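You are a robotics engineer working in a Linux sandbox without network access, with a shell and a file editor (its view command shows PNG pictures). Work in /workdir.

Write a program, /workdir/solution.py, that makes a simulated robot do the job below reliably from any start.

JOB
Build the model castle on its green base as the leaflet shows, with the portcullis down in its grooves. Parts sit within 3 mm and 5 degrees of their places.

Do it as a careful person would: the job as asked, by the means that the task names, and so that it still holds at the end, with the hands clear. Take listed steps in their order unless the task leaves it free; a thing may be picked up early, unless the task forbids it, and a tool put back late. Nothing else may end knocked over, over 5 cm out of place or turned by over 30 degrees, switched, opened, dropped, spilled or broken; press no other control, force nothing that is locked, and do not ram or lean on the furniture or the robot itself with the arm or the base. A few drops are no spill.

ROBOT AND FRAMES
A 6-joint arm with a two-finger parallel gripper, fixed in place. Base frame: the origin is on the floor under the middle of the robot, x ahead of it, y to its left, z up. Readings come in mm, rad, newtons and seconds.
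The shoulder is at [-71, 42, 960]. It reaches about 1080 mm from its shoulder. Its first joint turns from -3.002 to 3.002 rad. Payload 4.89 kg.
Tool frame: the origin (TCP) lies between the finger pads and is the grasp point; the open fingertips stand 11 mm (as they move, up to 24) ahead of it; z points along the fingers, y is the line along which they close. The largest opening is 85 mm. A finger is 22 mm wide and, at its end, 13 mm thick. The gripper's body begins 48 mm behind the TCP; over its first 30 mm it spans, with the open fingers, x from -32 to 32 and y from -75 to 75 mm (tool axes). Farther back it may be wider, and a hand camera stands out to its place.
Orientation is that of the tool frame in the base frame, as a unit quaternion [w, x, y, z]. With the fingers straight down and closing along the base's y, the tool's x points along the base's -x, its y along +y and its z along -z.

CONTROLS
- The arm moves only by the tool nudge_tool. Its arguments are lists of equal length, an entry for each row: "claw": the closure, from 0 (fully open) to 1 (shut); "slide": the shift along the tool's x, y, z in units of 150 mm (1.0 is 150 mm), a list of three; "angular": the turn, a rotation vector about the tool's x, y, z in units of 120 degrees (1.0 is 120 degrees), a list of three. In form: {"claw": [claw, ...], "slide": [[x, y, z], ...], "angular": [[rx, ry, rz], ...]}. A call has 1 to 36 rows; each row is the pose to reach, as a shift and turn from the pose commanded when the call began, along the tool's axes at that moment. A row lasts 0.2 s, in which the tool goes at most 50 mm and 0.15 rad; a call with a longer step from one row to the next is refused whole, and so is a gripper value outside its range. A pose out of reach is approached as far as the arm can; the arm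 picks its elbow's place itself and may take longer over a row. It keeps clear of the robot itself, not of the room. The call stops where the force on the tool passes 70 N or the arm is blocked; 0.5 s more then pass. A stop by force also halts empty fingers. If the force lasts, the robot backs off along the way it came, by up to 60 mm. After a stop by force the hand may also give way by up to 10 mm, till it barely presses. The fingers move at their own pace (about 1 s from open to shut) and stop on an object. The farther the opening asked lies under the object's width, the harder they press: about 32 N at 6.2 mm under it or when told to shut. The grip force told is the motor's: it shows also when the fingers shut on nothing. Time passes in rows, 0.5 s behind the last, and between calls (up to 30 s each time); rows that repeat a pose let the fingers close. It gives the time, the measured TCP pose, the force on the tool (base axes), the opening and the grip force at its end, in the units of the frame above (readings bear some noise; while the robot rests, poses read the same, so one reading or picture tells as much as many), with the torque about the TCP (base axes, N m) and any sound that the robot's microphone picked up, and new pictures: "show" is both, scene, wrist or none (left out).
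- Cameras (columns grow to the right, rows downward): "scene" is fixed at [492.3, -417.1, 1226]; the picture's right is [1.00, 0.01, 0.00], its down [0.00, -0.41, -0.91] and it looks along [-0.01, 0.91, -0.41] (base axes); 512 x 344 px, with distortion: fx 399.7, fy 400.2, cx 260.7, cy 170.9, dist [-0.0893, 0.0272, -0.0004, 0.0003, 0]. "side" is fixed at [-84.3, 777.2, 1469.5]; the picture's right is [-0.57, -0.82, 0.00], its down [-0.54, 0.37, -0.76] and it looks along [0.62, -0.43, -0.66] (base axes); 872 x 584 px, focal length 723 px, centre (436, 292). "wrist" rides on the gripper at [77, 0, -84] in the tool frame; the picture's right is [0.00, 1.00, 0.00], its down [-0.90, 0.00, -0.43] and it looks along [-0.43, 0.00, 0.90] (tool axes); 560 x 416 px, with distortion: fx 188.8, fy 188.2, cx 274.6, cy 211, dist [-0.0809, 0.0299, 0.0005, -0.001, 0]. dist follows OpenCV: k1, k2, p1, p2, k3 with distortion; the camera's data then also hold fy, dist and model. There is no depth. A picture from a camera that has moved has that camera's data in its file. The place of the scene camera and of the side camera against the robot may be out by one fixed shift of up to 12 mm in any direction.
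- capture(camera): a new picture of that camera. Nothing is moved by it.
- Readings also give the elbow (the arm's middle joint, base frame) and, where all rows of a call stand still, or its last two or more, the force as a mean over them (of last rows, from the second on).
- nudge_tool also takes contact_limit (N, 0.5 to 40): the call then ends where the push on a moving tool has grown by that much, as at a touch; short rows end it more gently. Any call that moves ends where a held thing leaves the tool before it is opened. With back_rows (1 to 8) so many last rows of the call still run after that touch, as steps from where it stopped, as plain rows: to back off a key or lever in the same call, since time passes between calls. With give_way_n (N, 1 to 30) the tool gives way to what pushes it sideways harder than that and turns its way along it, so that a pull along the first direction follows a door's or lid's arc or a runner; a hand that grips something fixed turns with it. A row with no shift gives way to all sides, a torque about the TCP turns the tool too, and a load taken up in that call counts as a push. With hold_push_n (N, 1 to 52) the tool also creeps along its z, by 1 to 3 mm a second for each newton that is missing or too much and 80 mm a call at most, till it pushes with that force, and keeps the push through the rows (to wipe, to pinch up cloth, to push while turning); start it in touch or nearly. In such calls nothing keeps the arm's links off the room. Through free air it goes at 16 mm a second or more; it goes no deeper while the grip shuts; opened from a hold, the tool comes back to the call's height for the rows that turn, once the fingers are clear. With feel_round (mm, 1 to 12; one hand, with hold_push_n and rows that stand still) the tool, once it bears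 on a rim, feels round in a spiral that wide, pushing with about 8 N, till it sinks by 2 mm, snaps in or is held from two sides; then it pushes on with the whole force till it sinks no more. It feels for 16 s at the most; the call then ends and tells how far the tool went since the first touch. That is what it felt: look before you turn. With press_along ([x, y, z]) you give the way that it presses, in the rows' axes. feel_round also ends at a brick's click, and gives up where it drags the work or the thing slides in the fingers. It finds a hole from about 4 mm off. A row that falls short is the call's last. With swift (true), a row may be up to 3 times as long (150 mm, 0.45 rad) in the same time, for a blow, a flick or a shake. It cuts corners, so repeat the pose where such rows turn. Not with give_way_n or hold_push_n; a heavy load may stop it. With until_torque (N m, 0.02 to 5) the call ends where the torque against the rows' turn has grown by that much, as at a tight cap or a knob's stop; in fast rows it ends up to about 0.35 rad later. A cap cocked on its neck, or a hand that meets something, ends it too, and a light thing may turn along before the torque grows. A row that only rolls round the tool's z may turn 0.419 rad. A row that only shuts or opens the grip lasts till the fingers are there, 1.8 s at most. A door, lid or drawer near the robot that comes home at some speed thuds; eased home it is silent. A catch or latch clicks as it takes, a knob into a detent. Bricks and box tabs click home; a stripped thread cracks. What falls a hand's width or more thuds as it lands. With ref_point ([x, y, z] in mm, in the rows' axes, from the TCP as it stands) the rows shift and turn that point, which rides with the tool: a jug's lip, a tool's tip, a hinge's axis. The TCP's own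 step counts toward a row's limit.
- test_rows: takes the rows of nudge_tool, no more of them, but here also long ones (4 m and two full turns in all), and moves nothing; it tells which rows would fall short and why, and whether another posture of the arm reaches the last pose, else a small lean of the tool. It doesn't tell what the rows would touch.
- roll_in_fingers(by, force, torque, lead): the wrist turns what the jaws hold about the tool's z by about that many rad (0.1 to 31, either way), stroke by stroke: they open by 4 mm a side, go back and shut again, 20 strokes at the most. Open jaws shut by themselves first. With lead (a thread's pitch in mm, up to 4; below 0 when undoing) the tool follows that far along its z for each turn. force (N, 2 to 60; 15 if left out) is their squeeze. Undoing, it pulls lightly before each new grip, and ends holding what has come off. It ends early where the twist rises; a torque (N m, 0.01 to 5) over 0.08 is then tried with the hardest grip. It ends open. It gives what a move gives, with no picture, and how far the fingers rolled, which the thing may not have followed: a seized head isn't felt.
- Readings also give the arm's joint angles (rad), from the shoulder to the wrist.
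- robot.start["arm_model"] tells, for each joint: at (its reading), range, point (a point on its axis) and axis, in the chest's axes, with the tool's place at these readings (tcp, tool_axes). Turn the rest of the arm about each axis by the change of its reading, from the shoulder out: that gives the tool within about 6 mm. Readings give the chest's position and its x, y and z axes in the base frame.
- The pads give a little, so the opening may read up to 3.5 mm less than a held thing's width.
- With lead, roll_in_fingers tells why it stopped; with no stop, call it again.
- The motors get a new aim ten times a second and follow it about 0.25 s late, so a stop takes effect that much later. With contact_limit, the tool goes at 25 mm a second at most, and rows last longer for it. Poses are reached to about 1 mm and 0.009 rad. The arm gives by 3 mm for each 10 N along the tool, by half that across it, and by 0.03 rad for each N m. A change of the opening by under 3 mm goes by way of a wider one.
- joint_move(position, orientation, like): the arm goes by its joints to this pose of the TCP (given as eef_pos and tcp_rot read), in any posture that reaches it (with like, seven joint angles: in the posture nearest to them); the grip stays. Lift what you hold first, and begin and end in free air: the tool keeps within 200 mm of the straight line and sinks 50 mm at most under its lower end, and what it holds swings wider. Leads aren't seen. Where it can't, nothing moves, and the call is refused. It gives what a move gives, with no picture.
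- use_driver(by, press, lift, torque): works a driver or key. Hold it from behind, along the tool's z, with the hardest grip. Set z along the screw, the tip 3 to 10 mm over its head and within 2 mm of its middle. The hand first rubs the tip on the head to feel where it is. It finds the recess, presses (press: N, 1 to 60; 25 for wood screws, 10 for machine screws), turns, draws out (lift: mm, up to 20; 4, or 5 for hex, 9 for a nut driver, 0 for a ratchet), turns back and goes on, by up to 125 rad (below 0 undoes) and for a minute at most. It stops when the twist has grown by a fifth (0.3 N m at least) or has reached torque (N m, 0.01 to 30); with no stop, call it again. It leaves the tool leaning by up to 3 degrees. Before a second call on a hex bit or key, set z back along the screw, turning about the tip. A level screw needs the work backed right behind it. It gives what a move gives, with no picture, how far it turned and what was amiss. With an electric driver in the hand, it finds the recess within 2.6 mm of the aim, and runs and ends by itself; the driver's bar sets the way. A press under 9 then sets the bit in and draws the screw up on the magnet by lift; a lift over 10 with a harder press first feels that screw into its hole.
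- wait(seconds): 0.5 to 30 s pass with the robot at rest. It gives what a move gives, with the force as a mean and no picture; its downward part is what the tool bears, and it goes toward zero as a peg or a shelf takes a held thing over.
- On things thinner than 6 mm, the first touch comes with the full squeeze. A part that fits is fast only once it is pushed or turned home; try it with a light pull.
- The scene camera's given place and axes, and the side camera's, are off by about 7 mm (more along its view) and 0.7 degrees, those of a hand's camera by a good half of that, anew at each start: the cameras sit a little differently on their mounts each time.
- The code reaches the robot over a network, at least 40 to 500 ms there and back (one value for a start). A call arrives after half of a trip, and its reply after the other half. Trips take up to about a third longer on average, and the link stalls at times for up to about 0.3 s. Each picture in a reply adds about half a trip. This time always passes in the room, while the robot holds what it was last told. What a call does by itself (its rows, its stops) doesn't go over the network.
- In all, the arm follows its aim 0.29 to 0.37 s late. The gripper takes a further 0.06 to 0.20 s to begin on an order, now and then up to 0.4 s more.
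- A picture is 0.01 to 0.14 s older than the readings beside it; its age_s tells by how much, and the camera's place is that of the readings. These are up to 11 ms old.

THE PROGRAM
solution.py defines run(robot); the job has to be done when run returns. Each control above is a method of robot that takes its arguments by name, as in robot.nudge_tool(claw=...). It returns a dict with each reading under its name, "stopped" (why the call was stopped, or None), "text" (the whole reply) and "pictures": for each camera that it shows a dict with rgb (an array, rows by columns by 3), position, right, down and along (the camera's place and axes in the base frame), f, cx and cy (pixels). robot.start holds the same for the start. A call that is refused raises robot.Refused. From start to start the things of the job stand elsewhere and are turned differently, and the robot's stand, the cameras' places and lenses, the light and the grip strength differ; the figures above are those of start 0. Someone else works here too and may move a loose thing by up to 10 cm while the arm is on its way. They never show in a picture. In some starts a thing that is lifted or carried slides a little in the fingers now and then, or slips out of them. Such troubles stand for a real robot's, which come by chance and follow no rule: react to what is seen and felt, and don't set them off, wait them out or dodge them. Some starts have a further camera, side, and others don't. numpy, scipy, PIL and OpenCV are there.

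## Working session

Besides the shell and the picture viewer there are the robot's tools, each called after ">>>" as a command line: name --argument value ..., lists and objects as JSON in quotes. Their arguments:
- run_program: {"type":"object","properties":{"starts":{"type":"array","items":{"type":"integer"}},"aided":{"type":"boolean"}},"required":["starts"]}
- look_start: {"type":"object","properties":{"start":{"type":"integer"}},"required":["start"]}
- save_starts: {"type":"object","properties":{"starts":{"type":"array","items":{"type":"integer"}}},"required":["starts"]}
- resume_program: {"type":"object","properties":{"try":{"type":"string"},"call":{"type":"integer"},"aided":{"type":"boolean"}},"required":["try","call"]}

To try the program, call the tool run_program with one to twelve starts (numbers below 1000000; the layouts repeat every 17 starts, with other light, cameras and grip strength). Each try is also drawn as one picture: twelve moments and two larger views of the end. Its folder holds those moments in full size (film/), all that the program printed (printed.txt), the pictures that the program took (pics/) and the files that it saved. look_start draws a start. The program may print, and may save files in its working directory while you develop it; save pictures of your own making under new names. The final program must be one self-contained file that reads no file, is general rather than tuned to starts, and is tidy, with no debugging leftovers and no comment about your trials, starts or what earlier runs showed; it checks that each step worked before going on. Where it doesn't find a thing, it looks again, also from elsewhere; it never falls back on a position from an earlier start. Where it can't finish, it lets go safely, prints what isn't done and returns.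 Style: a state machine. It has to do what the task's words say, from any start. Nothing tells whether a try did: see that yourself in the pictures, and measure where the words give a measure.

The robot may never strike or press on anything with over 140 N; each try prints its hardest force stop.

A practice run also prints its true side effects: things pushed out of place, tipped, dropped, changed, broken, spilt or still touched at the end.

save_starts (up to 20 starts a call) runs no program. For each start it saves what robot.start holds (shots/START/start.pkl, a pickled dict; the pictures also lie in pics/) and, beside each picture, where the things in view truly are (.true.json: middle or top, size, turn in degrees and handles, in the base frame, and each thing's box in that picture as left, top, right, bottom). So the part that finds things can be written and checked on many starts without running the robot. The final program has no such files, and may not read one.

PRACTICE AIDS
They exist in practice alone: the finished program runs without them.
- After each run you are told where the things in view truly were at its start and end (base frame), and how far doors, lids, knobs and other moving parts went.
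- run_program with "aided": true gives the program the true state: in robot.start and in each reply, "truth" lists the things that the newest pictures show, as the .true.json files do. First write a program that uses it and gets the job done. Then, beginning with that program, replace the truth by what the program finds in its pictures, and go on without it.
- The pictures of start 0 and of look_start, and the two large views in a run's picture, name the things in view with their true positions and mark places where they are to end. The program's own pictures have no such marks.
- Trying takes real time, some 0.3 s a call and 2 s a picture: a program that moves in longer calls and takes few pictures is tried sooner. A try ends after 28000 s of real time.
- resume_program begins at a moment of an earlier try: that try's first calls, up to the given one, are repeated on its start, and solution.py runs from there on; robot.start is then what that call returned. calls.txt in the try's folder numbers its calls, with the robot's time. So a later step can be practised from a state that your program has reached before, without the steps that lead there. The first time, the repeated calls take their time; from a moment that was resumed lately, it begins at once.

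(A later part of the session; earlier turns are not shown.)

```bash
cd /workdir/dev; cat src/00_head.py src/10_shapes.py src/20_kit.py
```

```text
"""Builds the model castle on its green base, step by step as the leaflet shows.

The hand camera is calibrated on the base, every part is found by fitting its 3D model to the
edges in several pictures, and a state machine then fetches, seats and checks the parts in turn.
Lengths are in mm, angles in rad, forces in N; poses are 4 x 4 matrices in the robot's base frame.
"""
import math
from collections import Counter
from dataclasses import dataclass, field
from enum import Enum
from functools import cached_property, lru_cache
from itertools import product
from operator import attrgetter

import cv2
import numpy as np
from scipy.fft import fft2, ifft2, next_fast_len
from scipy.spatial.transform import Rotation

UP, LEVEL = np.array([0.0, 0.0, 1.0]), np.array([1.0, 1.0, 0.0])
DEG = math.pi / 180


# ---------------------------------------------------------------- geometry

def unit(v):
    return v / np.maximum(np.linalg.norm(v, axis=-1, keepdims=True), 1e-9)


def wrap(angle, period=2 * math.pi):
    return (angle + period / 2) % period - period / 2


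def rotation(vector):
    return Rotation.from_rotvec(vector).as_matrix()


def rotation_vector(matrix):
    return Rotation.from_matrix(matrix).as_rotvec()


def turn_onto(a, b):
    """The smallest rotation vector that turns the direction a onto b."""
    axis = np.cross(a, b)
    return unit(axis) * math.atan2(np.linalg.norm(axis), a @ b)


def pose(position=(0, 0, 0), axes=np.eye(3)):
    result = np.eye(4)
    result[:3, :3], result[:3, 3] = axes, position
    return result


def upright(x, y, z, yaw=0.0):
    return pose((x, y, z), rotation(UP * yaw))


def inverse(p):
    return pose(-p[:3, :3].T @ p[:3, 3], p[:3, :3].T)


def apply(p, points):
    return np.asarray(points, float) @ p[:3, :3].T + p[:3, 3]


def shifted(p, shift):
    return pose(p[:3, 3] + shift, p[:3, :3])


def turned(p, vector, about):
    """The pose p after a turn by a rotation vector about a point."""
    turn = rotation(vector)
    return pose(turn @ (p[:3, 3] - about) + about, turn @ p[:3, :3])


def heading(p):
    return math.atan2(p[1, 0], p[0, 0])


def tilt(p):
    """The angle between the z axis of p and the upward vertical."""
    return math.acos(np.clip(p[2, 2], -1, 1))


def gap(p, q):
    """The level distance between two poses."""
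    return float(np.linalg.norm(p[:2, 3] - q[:2, 3]))


# ---------------------------------------------------------------- solid models

class Solid:
    """A convex prism or frustum, given by its lower and upper outline (counter-clockwise)."""

    def __init__(self, lower, upper, side, cap, is_round=False):
        self.lower, self.upper, self.side, self.cap, self.is_round = lower, upper, side, cap, is_round
        normals = unit(np.cross(np.roll(lower, -1, 0) - lower, upper - lower))
        offsets = np.r_[(normals * lower).sum(1), upper[0, 2], -lower[0, 2]]
        self.planes = np.c_[np.vstack([normals, UP, -UP]), -offsets]
        self.corners = np.vstack([lower, upper])
        self.is_detail = np.ptp(self.corners, axis=0).max() < 16


def box(length, width, z0, z1, x=0.0, y=0.0, yaw=0.0, taper=0.0, side="stone", cap="pale"):
    def outline(z, inset):
        signs = np.array([[-1, -1, 0], [1, -1, 0], [1, 1, 0], [-1, 1, 0]])
        return apply(upright(x, y, z, yaw), signs * [length / 2 - inset, width / 2 - inset, 0])
    return Solid(outline(z0, 0), outline(z1, taper), side, cap)


def drum(r0, r1, z0, z1, x=0.0, y=0.0, side="stone", cap="pale"):
    count = 24 if r0 > 9 else 12
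    angles = np.arange(count) * 2 * math.pi / count
    ring = np.c_[np.cos(angles), np.sin(angles), np.zeros(count)] * (1 + 3.3 / count ** 2)
    return Solid(ring * r0 + [x, y, z0], ring * r1 + [x, y, z1], side, cap, is_round=True)


def plane_table(solids):
    """The solids' planes, grouped into arrays (solids, planes, 4) by their number."""
    counts = sorted({len(s.planes) for s in solids})
    return [np.array([s.planes for s in solids if len(s.planes) == n], np.float32) for n in counts]


def clearance(table, points):
    """How far each point lies outside the solids (negative inside; a lower bound near corners)."""
    points = np.c_[points, np.ones(len(points))].astype(np.float32).T
    return np.min([(group @ points).max(1).min(0) for group in table], axis=0)


def hidden(table, points, eye):
    """Whether the solids block the line of sight from each point to the eye."""
    start = np.c_[points, np.ones(len(points))].astype(np.float32).T
    blocked = np.zeros(len(points), bool)
    for group in table:
        near = group @ start + 0.12
        far = (group @ np.r_[eye, 1].astype(np.float32))[..., None] + 0.12
        cut = near / np.where(np.abs(near - far) < 1e-6, 1e-6, near - far)
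        enter = np.where(near > 0, np.where(far > 0, 2, cut), 0).max(1)
        leave = np.where(far > 0, cut, 1).min(1)
        blocked |= (enter < leave).any(0)
    return blocked


def along_line(a, b, spacing):
    """Evenly spaced points between a and b, their direction, and the length each stands for."""
    length = np.linalg.norm(b - a)
    count = max(1, round(length / spacing))
    points = a + np.outer((np.arange(count) + 0.5) / count, b - a)
    return points, np.tile(unit(b - a), (count, 1)), np.full(count, length / count)


class Shape:
    """A rigid thing made of solids; its origin is the middle of its foot.

    turn is the smallest turn about z that leaves it as it was (0 for a round thing), and lines
    are painted edges.
    """

    def __init__(self, name, solids, turn=math.pi, lines=(), spacing=2.0):
        self.name, self.solids, self.turn, self.spacing = name, solids, turn, spacing
        self.table = plane_table(solids)
        self.hull = plane_table([s for s in solids if not s.is_detail] or solids)
        self.corners = np.vstack([s.corners for s in solids])
        self.height = self.corners[:, 2].max()
        self.radius = np.linalg.norm(self.corners[:, :2], axis=1).max()
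        self.middle = UP * self.height / 2
        self.reach = np.linalg.norm(self.corners - self.middle, axis=1).max()
        self.creases = self._creases(lines)
        self.skin, self.skin_normal, self.skin_material = self._skin()

    def _creases(self, lines):
        """Points, directions and weights along the edges where the surface really bends."""
        pieces = []
        for s in self.solids:
            ends = [(ring[i - 1], ring[i]) for ring in (s.lower, s.upper) for i in range(len(ring))]
            ends += [] if s.is_round else list(zip(s.lower, s.upper))
            for a, b in ends:
                points, ways, lengths = along_line(a, b, self.spacing)
                pieces.append((points, ways, lengths * (0.5 if s.is_detail else 1.0)))
        points, ways, weights = map(np.concatenate, zip(*pieces))
        first = unit(np.cross(ways, [0.31, 0.57, 0.76]))
        second = np.cross(ways, first)
        inside = np.mean([clearance(self.table, points + 0.35 * (first * math.cos(a) + second * math.sin(a))) < 0
                          for a in np.arange(16) * math.pi / 8], axis=0)
        bends = (np.abs(inside - 0.5) > 0.1) & (inside < 0.9)
        pieces = [(points[bends], ways[bends], weights[bends])]
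        pieces += [along_line(np.array(a, float), np.array(b, float), self.spacing) for a, b in lines]
        return tuple(map(np.concatenate, zip(*pieces)))

    def _skin(self):
        """Points spread over the outer surface, with their normals and materials."""
        pieces, step = [], 2 * self.spacing
        for s in self.solids:
            for i in range(len(s.lower)):
                for low, high in zip(*(self._across(ring[i - 1], ring[i], s.lower, i) for ring in (s.lower, s.upper))):
                    pieces.append((along_line(low, high, step)[0], s.planes[(i - 1) % len(s.lower), :3], s.side))
            for ring, normal, material in ((s.upper, UP, s.cap), (s.lower, -UP, s.side)):
                low, high = ring.min(0), ring.max(0)
                grid = np.array([(x, y, low[2]) for x in along_line(low, high * [1, 0, 0] + low * [0, 1, 1], step)[0][:, 0]
                                 for y in along_line(low, high * [0, 1, 0] + low * [1, 0, 1], step)[0][:, 1]])
                pieces.append((grid[clearance([s.planes[None]], grid) < 0.01], normal, material))
        points = np.vstack([p for p, _, _ in pieces])
        normals = np.vstack([np.tile(n, (len(p), 1)) for p, n, _ in pieces])
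        materials = np.concatenate([np.full(len(p), m, "U8") for p, _, m in pieces])
        outer = clearance(self.table, points + 0.2 * normals) > 0
        return points[outer], normals[outer], materials[outer]

    def _across(self, a, b, lower, i):
        count = max(1, round(np.linalg.norm(lower[i] - lower[i - 1]) / (2 * self.spacing)))
        return a + np.outer((np.arange(count) + 0.5) / count, b - a)

    def edges(self, eye):
        """The edges seen from an eye (in the shape's frame), with the outlines of round solids."""
        pieces = [self.creases]
        for s in self.solids:
            if not s.is_round or s.is_detail:
                continue
            low, high = s.lower.mean(0), s.upper.mean(0)
            r0, r1 = (np.linalg.norm(ring[0] - ring.mean(0)) * 0.9943 for ring in (s.lower, s.upper))
            off = eye - low
            cosine = (r0 + (r1 - r0) * off[2] / (high - low)[2]) / max(np.linalg.norm(off[:2]), 1e-6)
            if abs(cosine) < 1:
                for sign in (-1, 1):
                    angle = math.atan2(off[1], off[0]) + sign * math.acos(cosine)
                    out = np.array([math.cos(angle), math.sin(angle), 0])
                    pieces.append(along_line(low + r0 * out, high + r1 * out, self.spacing))
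        points, ways, weights = map(np.concatenate, zip(*pieces))
        seen = ~hidden(self.table, points + 0.3 * unit(eye - points), eye)
        return points[seen], ways[seen], weights[seen]


# ---------------------------------------------------------------- the kit

def merlons(xs, ys, z, yaw=0.0):
    return [box(7, 3, z, z + 6, x, y, yaw) for x in xs for y in ys]


def round_peg(z, x=0.0, y=0.0):
    return drum(7, 6, z, z + 7, x, y, side="pale")


def flat_peg(length, width, z, x=0.0, y=0.0, yaw=0.0):
    return box(length, width, z, z + 7, x, y, yaw, taper=0.8, side="pale")


def rim(solid):
    """The lines round the foot of a solid, such as the hole for a peg."""
    return list(zip(solid.lower, np.roll(solid.lower, 1, 0)))


def wall(name, length, count):
    return Shape(name, [box(length, 14, 0, 36)] + merlons(np.linspace(-1, 1, count) * (length / 2 - 4), (-5.5, 5.5), 36))


PLATE = 18.0  # height of the base's plate
YARD = [(-16, -88), (-16, -59.5), (-85, -59.5), (-85, 59.5), (85, 59.5), (85, -59.5), (16, -59.5), (16, -88)]
BASE = Shape("base", [box(230, 180, 0, PLATE, taper=0.85, side="dark", cap="lawn"), flat_peg(12, 12, PLATE, 0, 4),
                      flat_peg(17, 7, PLATE, 0, 60)]
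             + [round_peg(PLATE, x, y) for x in (-85, 85) for y in (-60, 60)]
             + [flat_peg(17, 7, PLATE, x, -60) for x in (-42, 42)]
             + [flat_peg(7, 17, PLATE, x, 0) for x in (-85, 85)],
             turn=2 * math.pi, spacing=2.5,
             lines=[((*a, PLATE), (*b, PLATE)) for a, b in zip(YARD, YARD[1:])])
KEEP = Shape("keep", [box(42, 42, 0, 70, cap="slate"), flat_peg(12, 12, 70)], turn=math.pi / 2, lines=rim(box(14, 14, 0, 7)))
TALL_DRUM = Shape("tall drum", [drum(20, 20, 0, 50), round_peg(50)], turn=0, lines=rim(drum(8, 8, 0, 7)))
SHORT_DRUM = Shape("short drum", [drum(20, 20, 0, 22), drum(20.6, 20.6, 22, 26.5, side="red", cap="red"),
                                  drum(19.6, 19.6, 26.5, 28, side="pale"), round_peg(28)], turn=0)
LONG_WALL = wall("long wall", 128, 11)
SHORT_WALL = wall("short wall", 78, 6)
PIER = Shape("gate pier", [box(44, 18, 0, 48, 2, cap="slate"), flat_peg(8, 8, 48, -10)]
             + [box(4, 6, 0, 48, -22, y, side="pale") for y in (-6, 6)] + merlons((8.5, 20.5), (-7.5, 7.5), 48),
             turn=2 * math.pi)
PORTCULLIS = Shape("portcullis", [box(38, 4, 0, 47, side="dark", cap="dark")])
HOLDER_FLOOR = 3.0
HOLDER = Shape("portcullis holder", [box(50, 13, 0, 13, 0, y, side="wood", cap="wood") for y in (-9.5, 9.5)])
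PORTCULLIS_IN_HOLDER = Shape("portcullis in its holder",
                             [box(38, 4, HOLDER_FLOOR, HOLDER_FLOOR + 47, side="dark", cap="dark")] + HOLDER.solids)
LINTEL = Shape("lintel", [box(80, 24, 0, 20)] + merlons(np.linspace(-36, 36, 7), (-10.5, 10.5), 20))
BATTLEMENT = Shape("battlement", [drum(22, 22.5, 0, 11, cap="stone"), drum(19.5, 19.5, 11, 11.5, side="brown", cap="brown")]
                   + [box(3, 8.5, 11, 19, 20.3 * math.cos(a), 20.3 * math.sin(a), a) for a in np.arange(8) * math.pi / 4],
                   turn=math.pi / 4)
CONE = Shape("cone roof", [drum(19.5, 21, 0, 9, side="dark", cap="red"), drum(22, 0.5, 9, 43, side="red", cap="red")], turn=0)
ROOF = Shape("keep roof", [box(48, 48, 0, 13), drum(4, 3, 13, 20, side="pale")]
             + merlons((-20.5, -6.8, 6.8, 20.5), (-22.5, 22.5), 13) + merlons((-22.5, 22.5), (-7, 7), 13, math.pi / 2),
             turn=math.pi / 2)
TURRET = Shape("turret", [drum(10.8, 10.8, 0, 24.5), drum(11.2, 0.5, 24.5, 43, side="blue", cap="blue"),
                          drum(1.2, 1.5, 43, 49, side="gold", cap="gold")], turn=0)
LEAFLET = Shape("leaflet", [Solid(np.array([(-422.0, 0, 0), (0, 0, 0), (0, 145, 0), (-422, 145, 0)]),
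                                  np.array([(-422.0, 140, 263), (0, 140, 263), (0, 145, 263), (-422, 145, 263)]), "pale", "pale")],
                spacing=10)

# The turns (rotation vectors, in degrees) by which each part may lie fallen.
SIDE, END, HEAD = (90, 0, 0), (0, 90, 0), (180, 0, 0)
FALLS = {KEEP: [SIDE], TALL_DRUM: [SIDE], SHORT_DRUM: [SIDE, HEAD], LONG_WALL: [SIDE, END, HEAD], SHORT_WALL: [SIDE, END, HEAD],
         PIER: [SIDE, (-90, 0, 0), END, (0, -90, 0), HEAD], PORTCULLIS: [SIDE], LINTEL: [SIDE, END, HEAD],
         BATTLEMENT: [SIDE, HEAD], CONE: [(122.3, 0, 0)], ROOF: [SIDE, END, HEAD], TURRET: [SIDE]}


def resting(shape, axes):
    """The pose at which the shape, with these axes, touches the table and has its middle over the origin."""
    return pose(-(axes @ shape.middle) * LEVEL - UP * (shape.corners @ axes[2]).min(), axes)


@dataclass(eq=False)
class Slot:
    """A part's place on the base, or on the parts of other slots.

    The part sinks in by depth, and is kept aside from its neighbours by via till it is that low.
    It may be let go once it is no more than slack over its seat.
    """
    shape: Shape
    seat: np.ndarray
    on: tuple = ()
    via: tuple = (0, 0, 0)
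    depth: float = 7.0
    slack: float = 2.4
    part: "Thing" = None


def castle_plan():
    """The places of all parts, in the leaflet's order; the gate faces the base's -y."""
    def at(x, y, z, yaw=0):
        return upright(x, y, PLATE + z, yaw * DEG)

    def atop(shape, slot, height):
        return Slot(shape, shifted(slot.seat, UP * height), on=(slot,))
    sides = (-1, 1)
    keep = Slot(KEEP, at(0, 4, 0))
    rear, front = ([Slot(TALL_DRUM, at(85 * side, y, 0)) for side in sides] for y in (60, -60))
    walls = [Slot(LONG_WALL, at(0, 60, 0), via=(0, 19, 0))]
    walls += [Slot(SHORT_WALL, at(85 * side, 0, 0, 90), via=(19 * side, 0, 0)) for side in sides]
    piers = tuple(Slot(PIER, at(40 * side, -60, 0, 90 - 90 * side), via=(-4 * side, 0, 0)) for side in sides)
    gate = [Slot(PORTCULLIS, at(0, -60, 0), on=piers, depth=48, slack=12), Slot(LINTEL, at(0, -60, 48), on=piers)]
    battlements = [atop(BATTLEMENT, tower, 50) for tower in front]
    short_drums = [atop(SHORT_DRUM, tower, 50) for tower in rear]
    cones = [atop(CONE, short, 28) for short in short_drums]
    roof = atop(ROOF, keep, 70)
    return [keep, *rear, *front, *walls, *piers, *gate, *battlements, *short_drums, *cones, roof, atop(TURRET, roof, 13)]
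```

```bash
cd /workdir/dev; cat src/30_view.py src/35_chart.py src/40_arm.py
```

```text
# ---------------------------------------------------------------- pictures

def sample(image, pixels):
    """The image's values at pixels of any array shape (..., 2)."""
    flat = np.asarray(pixels, np.float32).reshape(-1, 2)
    rows = np.vstack([flat, np.zeros((-len(flat) % 256 or 256, 2), np.float32)]).reshape(-1, 256, 2)
    values = cv2.remap(image, rows, None, cv2.INTER_LINEAR, borderMode=cv2.BORDER_REPLICATE)
    return values.reshape(-1, *image.shape[2:])[:len(flat)].reshape(pixels.shape[:-1] + image.shape[2:])


def blur(image, sigma):
    return cv2.GaussianBlur(image, (0, 0), sigma)


class View:
    """A picture with its camera. Its tones are log brightness, red over green, and green over blue."""

    def __init__(self, picture):
        axes = Rotation.from_matrix(np.array([picture[k] for k in ("right", "down", "along")], float).T).as_matrix()
        self.pose, self.tool = pose(picture["position"], axes), None
        self.focal = np.array([picture["f"], picture.get("fy", picture["f"])])
        self.centre = np.array([picture["cx"], picture["cy"]])
        self.matrix = np.array([[self.focal[0], 0, self.centre[0]], [0, self.focal[1], self.centre[1]], [0, 0, 1]])
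        self.distortion = np.array(picture.get("dist", np.zeros(5)), float)
        red, green, blue = np.log(np.asarray(picture["rgb"], np.float32) + 12).transpose(2, 0, 1)
        self.tones = np.dstack([(red + green + blue) / 3, 2.5 * (red - green), 2 * (green - blue)])
        self.size = np.array(red.shape[::-1])
        self.clear = np.ones(red.shape, np.float32)  # 0 where the hand is in the way

    @property
    def eye(self):
        return self.pose[:3, 3]

    def project(self, points):
        local = (points - self.eye) @ self.pose[:3, :3]
        depth = np.maximum(local[..., 2], 1e-3)
        x, y = np.clip(local[..., 0] / depth, -4, 4), np.clip(local[..., 1] / depth, -4, 4)
        k1, k2, p1, p2, _ = self.distortion
        r2 = x * x + y * y
        scale = 1 + r2 * (k1 + k2 * r2)
        return np.stack([x * scale + 2 * p1 * x * y + p2 * (r2 + 2 * x * x),
                         y * scale + 2 * p2 * x * y + p1 * (r2 + 2 * y * y)], -1) * self.focal + self.centre

    def shows(self, pixels):
        """Whether the pixels are inside the picture and not behind the hand."""
        inside = ((pixels > 3) & (pixels < self.size - 4)).all(-1)
        return inside & (sample(self.clear, pixels) > 0.99)

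    def slopes(self, points):
        """The pixels of the points, and how they move for each mm along x, y and z: (n, 2), (n, 2, 3)."""
        pixels = self.project(points)
        return pixels, np.stack([self.project(points + 0.1 * axis) - pixels for axis in np.eye(3)], -1) * 10


def grain(view):
    """The picture's fine pattern, freed of light and shade."""
    fine = blur(view.tones[..., 0], 0.7) - blur(view.tones[..., 0], 2.0)
    return fine / np.sqrt(blur(fine ** 2, 4) + 1e-4)


# ---------------------------------------------------------------- fitting models to pictures

@dataclass(eq=False)
class Thing:
    """A shape at a pose."""
    shape: Shape
    pose: np.ndarray

    @property
    def middle(self):
        return apply(self.pose, self.shape.middle)

    @property
    def corners(self):
        return apply(self.pose, self.shape.corners)

    @property
    def skin(self):
        return apply(self.pose, self.shape.skin)


def in_sight(view, points, others):
    """Whether the view shows each point, past the hand and the other things."""
    seen = view.shows(view.project(points))
    if not seen.any():
        return seen
    middle = points[seen].mean(0)
    spread, way = np.linalg.norm(points[seen] - middle, axis=1).max(), unit(view.eye - middle)
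    for other in others:
        off = other.middle - middle
        if np.linalg.norm(off - way * max(off @ way, 0)) < spread + other.shape.reach and seen.any():
            back = inverse(other.pose)
            seen[seen] = ~hidden(other.shape.table, apply(back, points[seen]), apply(back, view.eye))
    return seen


OFFSETS = np.arange(-6, 6.01, 0.5)  # pixels across an edge at which its strength is taken


def edge_profiles(thing, view, others):
    """For each visible edge point: its place, its pixel's motion across the edge, its weight and profile."""
    points, ways, weights = thing.shape.edges(apply(inverse(thing.pose), view.eye))
    points, ways = apply(thing.pose, points), ways @ thing.pose[:3, :3].T
    seen = in_sight(view, points, others)
    points, ways, weights = points[seen], ways[seen], weights[seen]
    pixels, slopes = view.slopes(points)
    tangents = np.einsum("nij,nj->ni", slopes, ways)
    weights = weights * np.linalg.norm(tangents, axis=1)
    tangents = unit(tangents)
    normals = tangents[:, ::-1] * [1, -1]
    steps = np.arange(OFFSETS[0] - 1.5, OFFSETS[-1] + 1.51, 0.5)
    line = pixels[:, None] + normals[:, None] * steps[:, None]
    tones = sum(sample(view.tones, line + tangents[:, None] * k) for k in (-1.5, 0, 1.5)) / 3
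    rise = (tones[:, 6:] - tones[:, :-6] + 2 * (tones[:, 5:-1] - tones[:, 1:-5]) + 2 * (tones[:, 4:-2] - tones[:, 2:-4])) / 5
    return points, np.einsum("ni,nij->nj", normals, slopes), weights, (rise ** 2).sum(-1)


NARROW = (1.1, 0.9)  # widths (pixels) within which a fit from a well-known pose looks for edges
ON_TABLE = np.array([20, 20, 0, 0, 0, 0.3])  # freedom (mm, rad) along and about x, y, z of a standing thing
PROPPED = np.array([10, 10, 5, 0.15, 0.15, 0.3])  # and of one that has fallen on others


def fit(thing, views, others=(), freedom=ON_TABLE, frame=np.eye(3), widths=(2.5, 1.5, 0.9), riders=()):
    """Moves the thing till its edges lie on those in the views; returns how well they then agree (0 to 1).

    freedom gives the expected size of the shift along, and the turn about, the axes of frame.
    riders are things that move with it.
    """
    total, agreement, group = np.zeros(6), 0.0, [thing, *riders]
    for width in widths:
        parts = [edge_profiles(one, view, [o for o in [*group, *others] if o is not one]) for view in views for one in group]
        if sum(part[2].sum() for part in parts) < 25:
            return 0.0
        points, slopes, weights, strength = map(np.concatenate, zip(*parts))
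        middle = thing.middle
        jacobian = np.c_[slopes @ frame, np.cross(points - middle, slopes) @ frame] * freedom
        evidence = (strength / (strength.mean(1, keepdims=True) + 0.04 ** 2)) ** 1.5
        step = np.zeros(6)
        for _ in range(14):
            miss = OFFSETS - (jacobian @ step)[:, None]
            share = evidence * np.exp(-0.5 * (miss / width) ** 2)
            share /= share.sum(1, keepdims=True) + 2.5 * width
            trust = share.sum(1) * weights / 4
            pull = (share * miss).sum(1) * weights / 4
            step += 1.6 * np.linalg.solve((jacobian.T * trust) @ jacobian + np.eye(6), jacobian.T @ pull - total - step)
        total += step
        for one in group:
            one.pose = shifted(turned(one.pose, frame @ (step * freedom)[3:], middle), frame @ (step * freedom)[:3])
        agreement = float(trust.sum() * 4 / weights.sum())
    return agreement


def best_fit(thing, starts, views, others=(), **options):
    """Fits the thing from each starting pose and keeps the best; a narrow fit from the first wins a near tie."""
    trials = [Thing(thing.shape, start) for start in [starts[0], *starts]]
    others = [o for o in others if o is not thing]
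    scores = [fit(trials[0], views, others, **{**options, "widths": NARROW})] + [fit(trial, views, others, **options) for trial in trials[1:]]
    best = int(np.argmax(scores)) if max(scores) > scores[0] + 0.015 else 0
    thing.pose = trials[best].pose
    return scores[best]


# ---------------------------------------------------------------- charts of the table

class Chart:
    """A level grid over the table, laid out along the axes of a frame; pictures are mapped onto it."""

    def __init__(self, frame, low, high, step):
        self.step = step
        self.origin = frame @ upright(*low, 0)
        self.size = tuple(int((b - a) / step) + 1 for a, b in zip(low, high))

    def places(self, cells, height=0.0):
        cells = np.asarray(cells, float)
        return apply(self.origin, np.concatenate([cells * self.step, cells[..., :1] * 0 + np.expand_dims(height, -1)], -1))

    def cells(self, points):
        return apply(inverse(self.origin), points)[..., :2] / self.step

    def all_cells(self):
        return np.dstack(np.meshgrid(np.arange(self.size[0]), np.arange(self.size[1])))

    def flatten(self, view, image, height):
        """An image of the view mapped onto the level at this height, and where the view shows that level."""
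        plane = inverse(view.pose) @ self.origin @ upright(0, 0, height)
        homography = plane[:3, [0, 1, 3]] * [self.step, self.step, 1]
        pixels = cv2.initUndistortRectifyMap(view.matrix, view.distortion, np.linalg.inv(homography), np.eye(3),
                                             self.size, cv2.CV_32FC2)[0]
        shown = cv2.remap(view.clear, pixels, None, cv2.INTER_NEAREST)
        shown *= np.add.outer(np.arange(self.size[1]) * homography[2, 1], np.arange(self.size[0]) * homography[2, 0]) \
            > 20 - homography[2, 2]
        return cv2.remap(image, pixels, None, cv2.INTER_LINEAR, borderMode=cv2.BORDER_REPLICATE), shown


def relief(chart, things):
    """The height of the things over each cell of the chart."""
    heights = np.zeros(chart.size[::-1], np.float32)
    for thing in things:
        cells = chart.cells(thing.corners)
        (left, top), (right, bottom) = (np.clip(c, 0, chart.size).astype(int) for c in (cells.min(0), cells.max(0) + 2))
        x, y = np.meshgrid(np.arange(left, right) * chart.step, np.arange(top, bottom) * chart.step)
        for solid in thing.shape.solids if x.size else ():
            a, b, c, d = (solid.planes @ inverse(thing.pose) @ chart.origin).T[..., None, None]
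            c = np.where(np.abs(c) < 1e-4, 1e-4, c)
            z = -(a * x + b * y + d) / c
            upper, lower = np.where(c > 0, z, 1e6).min(0), np.where(c < 0, z, -1e6).max(0)
            heights[top:bottom, left:right] = np.maximum(heights[top:bottom, left:right], np.where(upper >= lower, upper, 0))
    return heights


def distance_to(mask, chart):
    """How far each cell of the chart is from the mask."""
    return np.minimum(cv2.distanceTransform(np.uint8(~mask), cv2.DIST_L2, 5), 500) * chart.step


def edge_plane(chart, views, height):
    """The edges on which the views agree at one height: a vector at twice the angle of each edge's normal."""
    total = np.zeros((*chart.size[::-1], 3), np.float32)
    for view in views:
        tones, shown = chart.flatten(view, view.tones, height)
        left, top, width, depth = cv2.boundingRect(shown.astype(np.uint8))
        if min(width, depth) < 8:
            continue
        crop = np.s_[top:top + depth, left:left + width]
        dx, dy = (cv2.Sobel(tones[crop], -1, *order, scale=1 / 8) for order in ((1, 0), (0, 1)))
        xx, yy, xy = (cv2.transform(a * b, np.ones((1, 3))) for a, b in ((dx, dx), (dy, dy), (dx, dy)))
        energy = xx + yy
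        column, row = chart.cells(view.eye)
        aside = np.add.outer((np.arange(top, top + depth, dtype=np.float32) - np.float32(row)) ** 2,
                             (np.arange(left, left + width, dtype=np.float32) - np.float32(column)) ** 2)
        above = float(max(view.eye[2] - chart.origin[2, 3] - height, 30) / chart.step)
        weight = shown[crop] / (1 + (aside / above ** 2) ** 2)
        scale = weight / (0.6 * energy + 0.6 * cv2.blur(energy, (7, 7)) + 0.022 ** 2)
        total[crop] += cv2.merge([(xx - yy) * scale, 2 * xy * scale, weight])
    return total[..., :2] / (total[..., 2:] + 0.5)


def filled_plane(chart, views, height):
    """How surely the level at this height is taken up: few of the views see bare table through it."""
    maps = [chart.flatten(view, view.free, height) for view in views]
    bare = sum(free * shown for free, shown in maps) / (sum(shown for _, shown in maps) + 0.5)
    return np.clip(1.25 - 2.5 * bare, 0, 1)


def paper_plane(chart, views, height):
    """How many of the views see something colourless, such as paper, through the level at this height."""
    tints = [blur(view.tones[..., 1:], 1.0) - np.float32([0.02, 0.05]) for view in views]
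    maps = [chart.flatten(view, np.clip(2.5 - 12.5 * np.hypot(tint[..., 0], 0.7 * tint[..., 1]), 0, 1), height)
            for view, tint in zip(views, tints)]
    return sum(white * shown for white, shown in maps) / (sum(shown for _, shown in maps) + 0.5)


def carved_plane(chart, views, height):
    """Where the level at this height may be taken up: hardly any view sees bare table through it."""
    return sum(np.multiply(*chart.flatten(view, view.free, height)) for view in views) < 1.3


def surface(chart, views):
    """For each cell, the height at which the views' grain agrees best, and how well it does."""
    heights, grains, agreements = np.arange(0, 100, 2, np.float32), [grain(view) for view in views], []
    for height in heights:
        maps = [chart.flatten(view, image, height) for view, image in zip(views, grains)]
        count, total, power = (sum(image ** k * shown for image, shown in maps) for k in range(3))
        agreements.append(blur(total ** 2 - power, 2.2) / blur(np.maximum(count - 1, 1) * power + 1, 2.2))
    return cv2.medianBlur(heights[np.argmax(agreements, 0)], 5), np.max(agreements, 0)


def facet(points, weights):
    """The frame, with z upward, of the flat patch that most of the points lie on."""
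    trust = weights
    for _ in range(10):
        middle, normal = np.average(points, 0, trust), np.linalg.eigh(np.cov(points.T, aweights=trust))[1][:, 0]
        off = (points - middle) @ normal
        trust = weights / (1 + (off / 2) ** 2)
    frame = pose(middle, rotation(turn_onto(UP, normal * math.copysign(1, normal[2]))))
    (x, y), _, angle = cv2.minAreaRect(np.float32(apply(inverse(frame), points[abs(off) < 3 + abs(off).min()])[:, :2]))
    return frame @ upright(x, y, 0, angle * DEG)


# ---------------------------------------------------------------- the arm

FIRST_AXIS = np.array([60.0, 0.0, 960.0])  # where the arm's first two axes meet
UPPER_ARM, FOREARM, WRIST_ASIDE, WRIST_LINK, WRIST_TO_TCP = 425.0, 392.0, 133.3, 100.0, 242.0
MAX_STRETCH, MAX_ROLL, MAX_LEAN = 807.0, 2.92, 56 * DEG
LINK_SKIN = 56 * np.array([(r * math.cos(a), r * math.sin(a), -math.sqrt(1 - r * r))
                           for r, count in ((0, 1), (0.7, 8), (1, 12)) for a in np.arange(count) * 2 * math.pi / count])
FULL_OPENING = 85.0


def downward(position, yaw, lean=(0, 0, 0)):
    """The tool's pose with its fingers down and its x axis along yaw, leaned by a rotation vector."""
    c, s = math.cos(yaw), math.sin(yaw)
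    return pose(position, rotation(lean) @ np.array([[c, s, 0], [s, -c, 0], [0, 0, -1]]))


def yaw_and_lean(tool):
    lean = turn_onto(-UP, tool[:3, 2])
    ahead = rotation(-lean) @ tool[:3, 0]
    return math.atan2(ahead[1], ahead[0]), lean


class Posture:
    """How the arm stands for a pose of the tool: its stretch, and the angles of its first and last joints."""

    def __init__(self, tool):
        self.wrist = tool[:3, 3] - WRIST_TO_TCP * tool[:3, 2] - FIRST_AXIS
        self.swing = math.atan2(self.wrist[1], self.wrist[0]) - math.asin(min(1.0, WRIST_ASIDE / math.hypot(*self.wrist[:2])))
        self.aside = np.array([-math.sin(self.swing), math.cos(self.swing), 0])
        link = unit(np.cross(tool[:3, 2], self.aside))
        self.bend = self.wrist - WRIST_LINK * link
        self.stretch = float(np.linalg.norm(self.bend - WRIST_ASIDE * self.aside))
        self.roll = math.atan2(link @ tool[:3, 1], -link @ tool[:3, 0])
        self.is_possible = 250 < self.stretch < MAX_STRETCH and abs(self.roll) < MAX_ROLL

    def underside(self):
        """Points over the lower half of the wrist and the forearm."""
        end = self.bend - WRIST_ASIDE * self.aside
        along = min(UPPER_ARM, (UPPER_ARM ** 2 - FOREARM ** 2 + self.stretch ** 2) / (2 * self.stretch))
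        elbow = unit(end) * along + np.cross(unit(end), self.aside) * math.sqrt(UPPER_ARM ** 2 - along ** 2)
        middles = [np.linspace(a, b, count, endpoint=False)
                   for a, b, count in ((self.wrist, self.bend, 2), (self.bend, end, 3), (end, elbow, 7))]
        return (FIRST_AXIS + np.vstack(middles)[:, None] + LINK_SKIN).reshape(-1, 3)


def reachable(tool):
    return Posture(tool).is_possible


def within_reach(tool):
    """The pose, drawn in toward the robot till the arm reaches it."""
    while Posture(tool).stretch > MAX_STRETCH - 7 and gap(tool, pose(FIRST_AXIS)) > 400:
        tool = shifted(tool, -4 * unit((tool[:3, 3] - FIRST_AXIS) * LEVEL))
    return tool


def between(start, end, stride=45.0):
    """Poses from start to end, a row apart; the hand turns the way that its last joint allows."""
    (yaw, lean), (end_yaw, end_lean) = yaw_and_lean(start), yaw_and_lean(end)
    first, last = Posture(start), Posture(end)
    turn = (last.swing - last.roll) - (first.swing - first.roll)
    turn += wrap(end_yaw - yaw - turn)
    shift = end[:3, 3] - start[:3, 3]
    count = max(1, math.ceil(np.linalg.norm(shift) / stride), math.ceil(math.hypot(turn, *(end_lean - lean)) / 0.135))
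    return [downward(start[:3, 3] + shift * t, yaw + turn * t, lean + (end_lean - lean) * t)
            for t in np.arange(1, count + 1) / count]


def angle_between(p, q):
    return float(np.linalg.norm(rotation_vector(p[:3, :3].T @ q[:3, :3])))


def corner(before, here, after):
    """How far a pose lies off the line between its neighbours."""
    return float(np.linalg.norm(np.cross(here[:3, 3] - before[:3, 3], unit(after[:3, 3] - before[:3, 3]))))


def claw_for(opening):
    return float(np.clip(1 - opening / FULL_OPENING, 0, 1))


class Arm:
    """The arm and its gripper. Moves are reckoned from the measured pose, so errors don't add up."""

    def __init__(self, robot):
        self.robot, self.claw = robot, 0.0
        self.note(robot.start)

    def note(self, reply):
        w, x, y, z = reply["tcp_rot"]
        self.pose = pose(reply["eef_pos"], Rotation.from_quat([x, y, z, w]).as_matrix())
        self.force, self.opening, self.squeeze = np.array(reply["ft_force"]), reply["grip_width"], reply["grasp_force"]
        self.stopped, self.reply = reply["stopped"], reply

    def send(self, poses, **options):
        """One call that takes the tool through these poses; turns finer than the readings are left out."""
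        steps = [inverse(self.pose) @ p for p in poses]
        turns = np.array([rotation_vector(step[:3, :3]) for step in steps])
        turns *= np.abs(turns).max() > 0.22 * DEG
        self.note(self.robot.nudge_tool(claw=[self.claw] * len(steps), slide=[(s[:3, 3] / 150).tolist() for s in steps],
                                        angular=(turns / (120 * DEG)).tolist(), **{"show": "none", **options}))

    def move(self, *goals, stride=45.0, rest=0, **options):
        """Goes through the goals in straight lines, and returns whether nothing stopped it."""
        fine, poses = [self.pose], [self.pose]
        for goal in goals:
            fine += between(fine[-1], goal, stride)
        for here, ahead in zip(fine[1:], fine[2:] + [None]):
            if ahead is None or len(between(poses[-1], ahead, stride)) > 1 or corner(poses[-1], here, ahead) > 2:
                poses.append(here)
        poses = poses[1:] + poses[-1:] * rest
        while poses:
            count = next((i for i, p in enumerate(poses) if i == 34 or angle_between(self.pose, p) > 2.8), len(poses))
            if count < len(poses) and len(poses) - count <= rest:
                count -= 2
            self.send(poses[:count], **{**options, **({"show": "none"} if count < len(poses) else {})})
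            poses = poses[count:]
            if self.stopped:
                return False
        return True

    def miss(self, goal, point=(0, 0, 0)):
        """How far a point that rides with the tool still has to go."""
        return apply(goal, point) - apply(self.pose, point)

    def settle(self, goal, within=0.6, point=(0, 0, 0), tries=6, **options):
        """Creeps up on the goal, and returns whether nothing stopped it."""
        for _ in range(tries):
            miss, askew = self.miss(goal, point), angle_between(goal, self.pose) > 0.5 * DEG
            if np.linalg.norm(miss * [1, 1, 0.5]) < within and not askew:
                break
            if not self.move(shifted(goal, -0.1 * miss) if askew else shifted(self.pose, 0.9 * miss), **options):
                return False
        return True

    def set_opening(self, width):
        self.claw = claw_for(width)
        self.send([self.pose] * 2)
```

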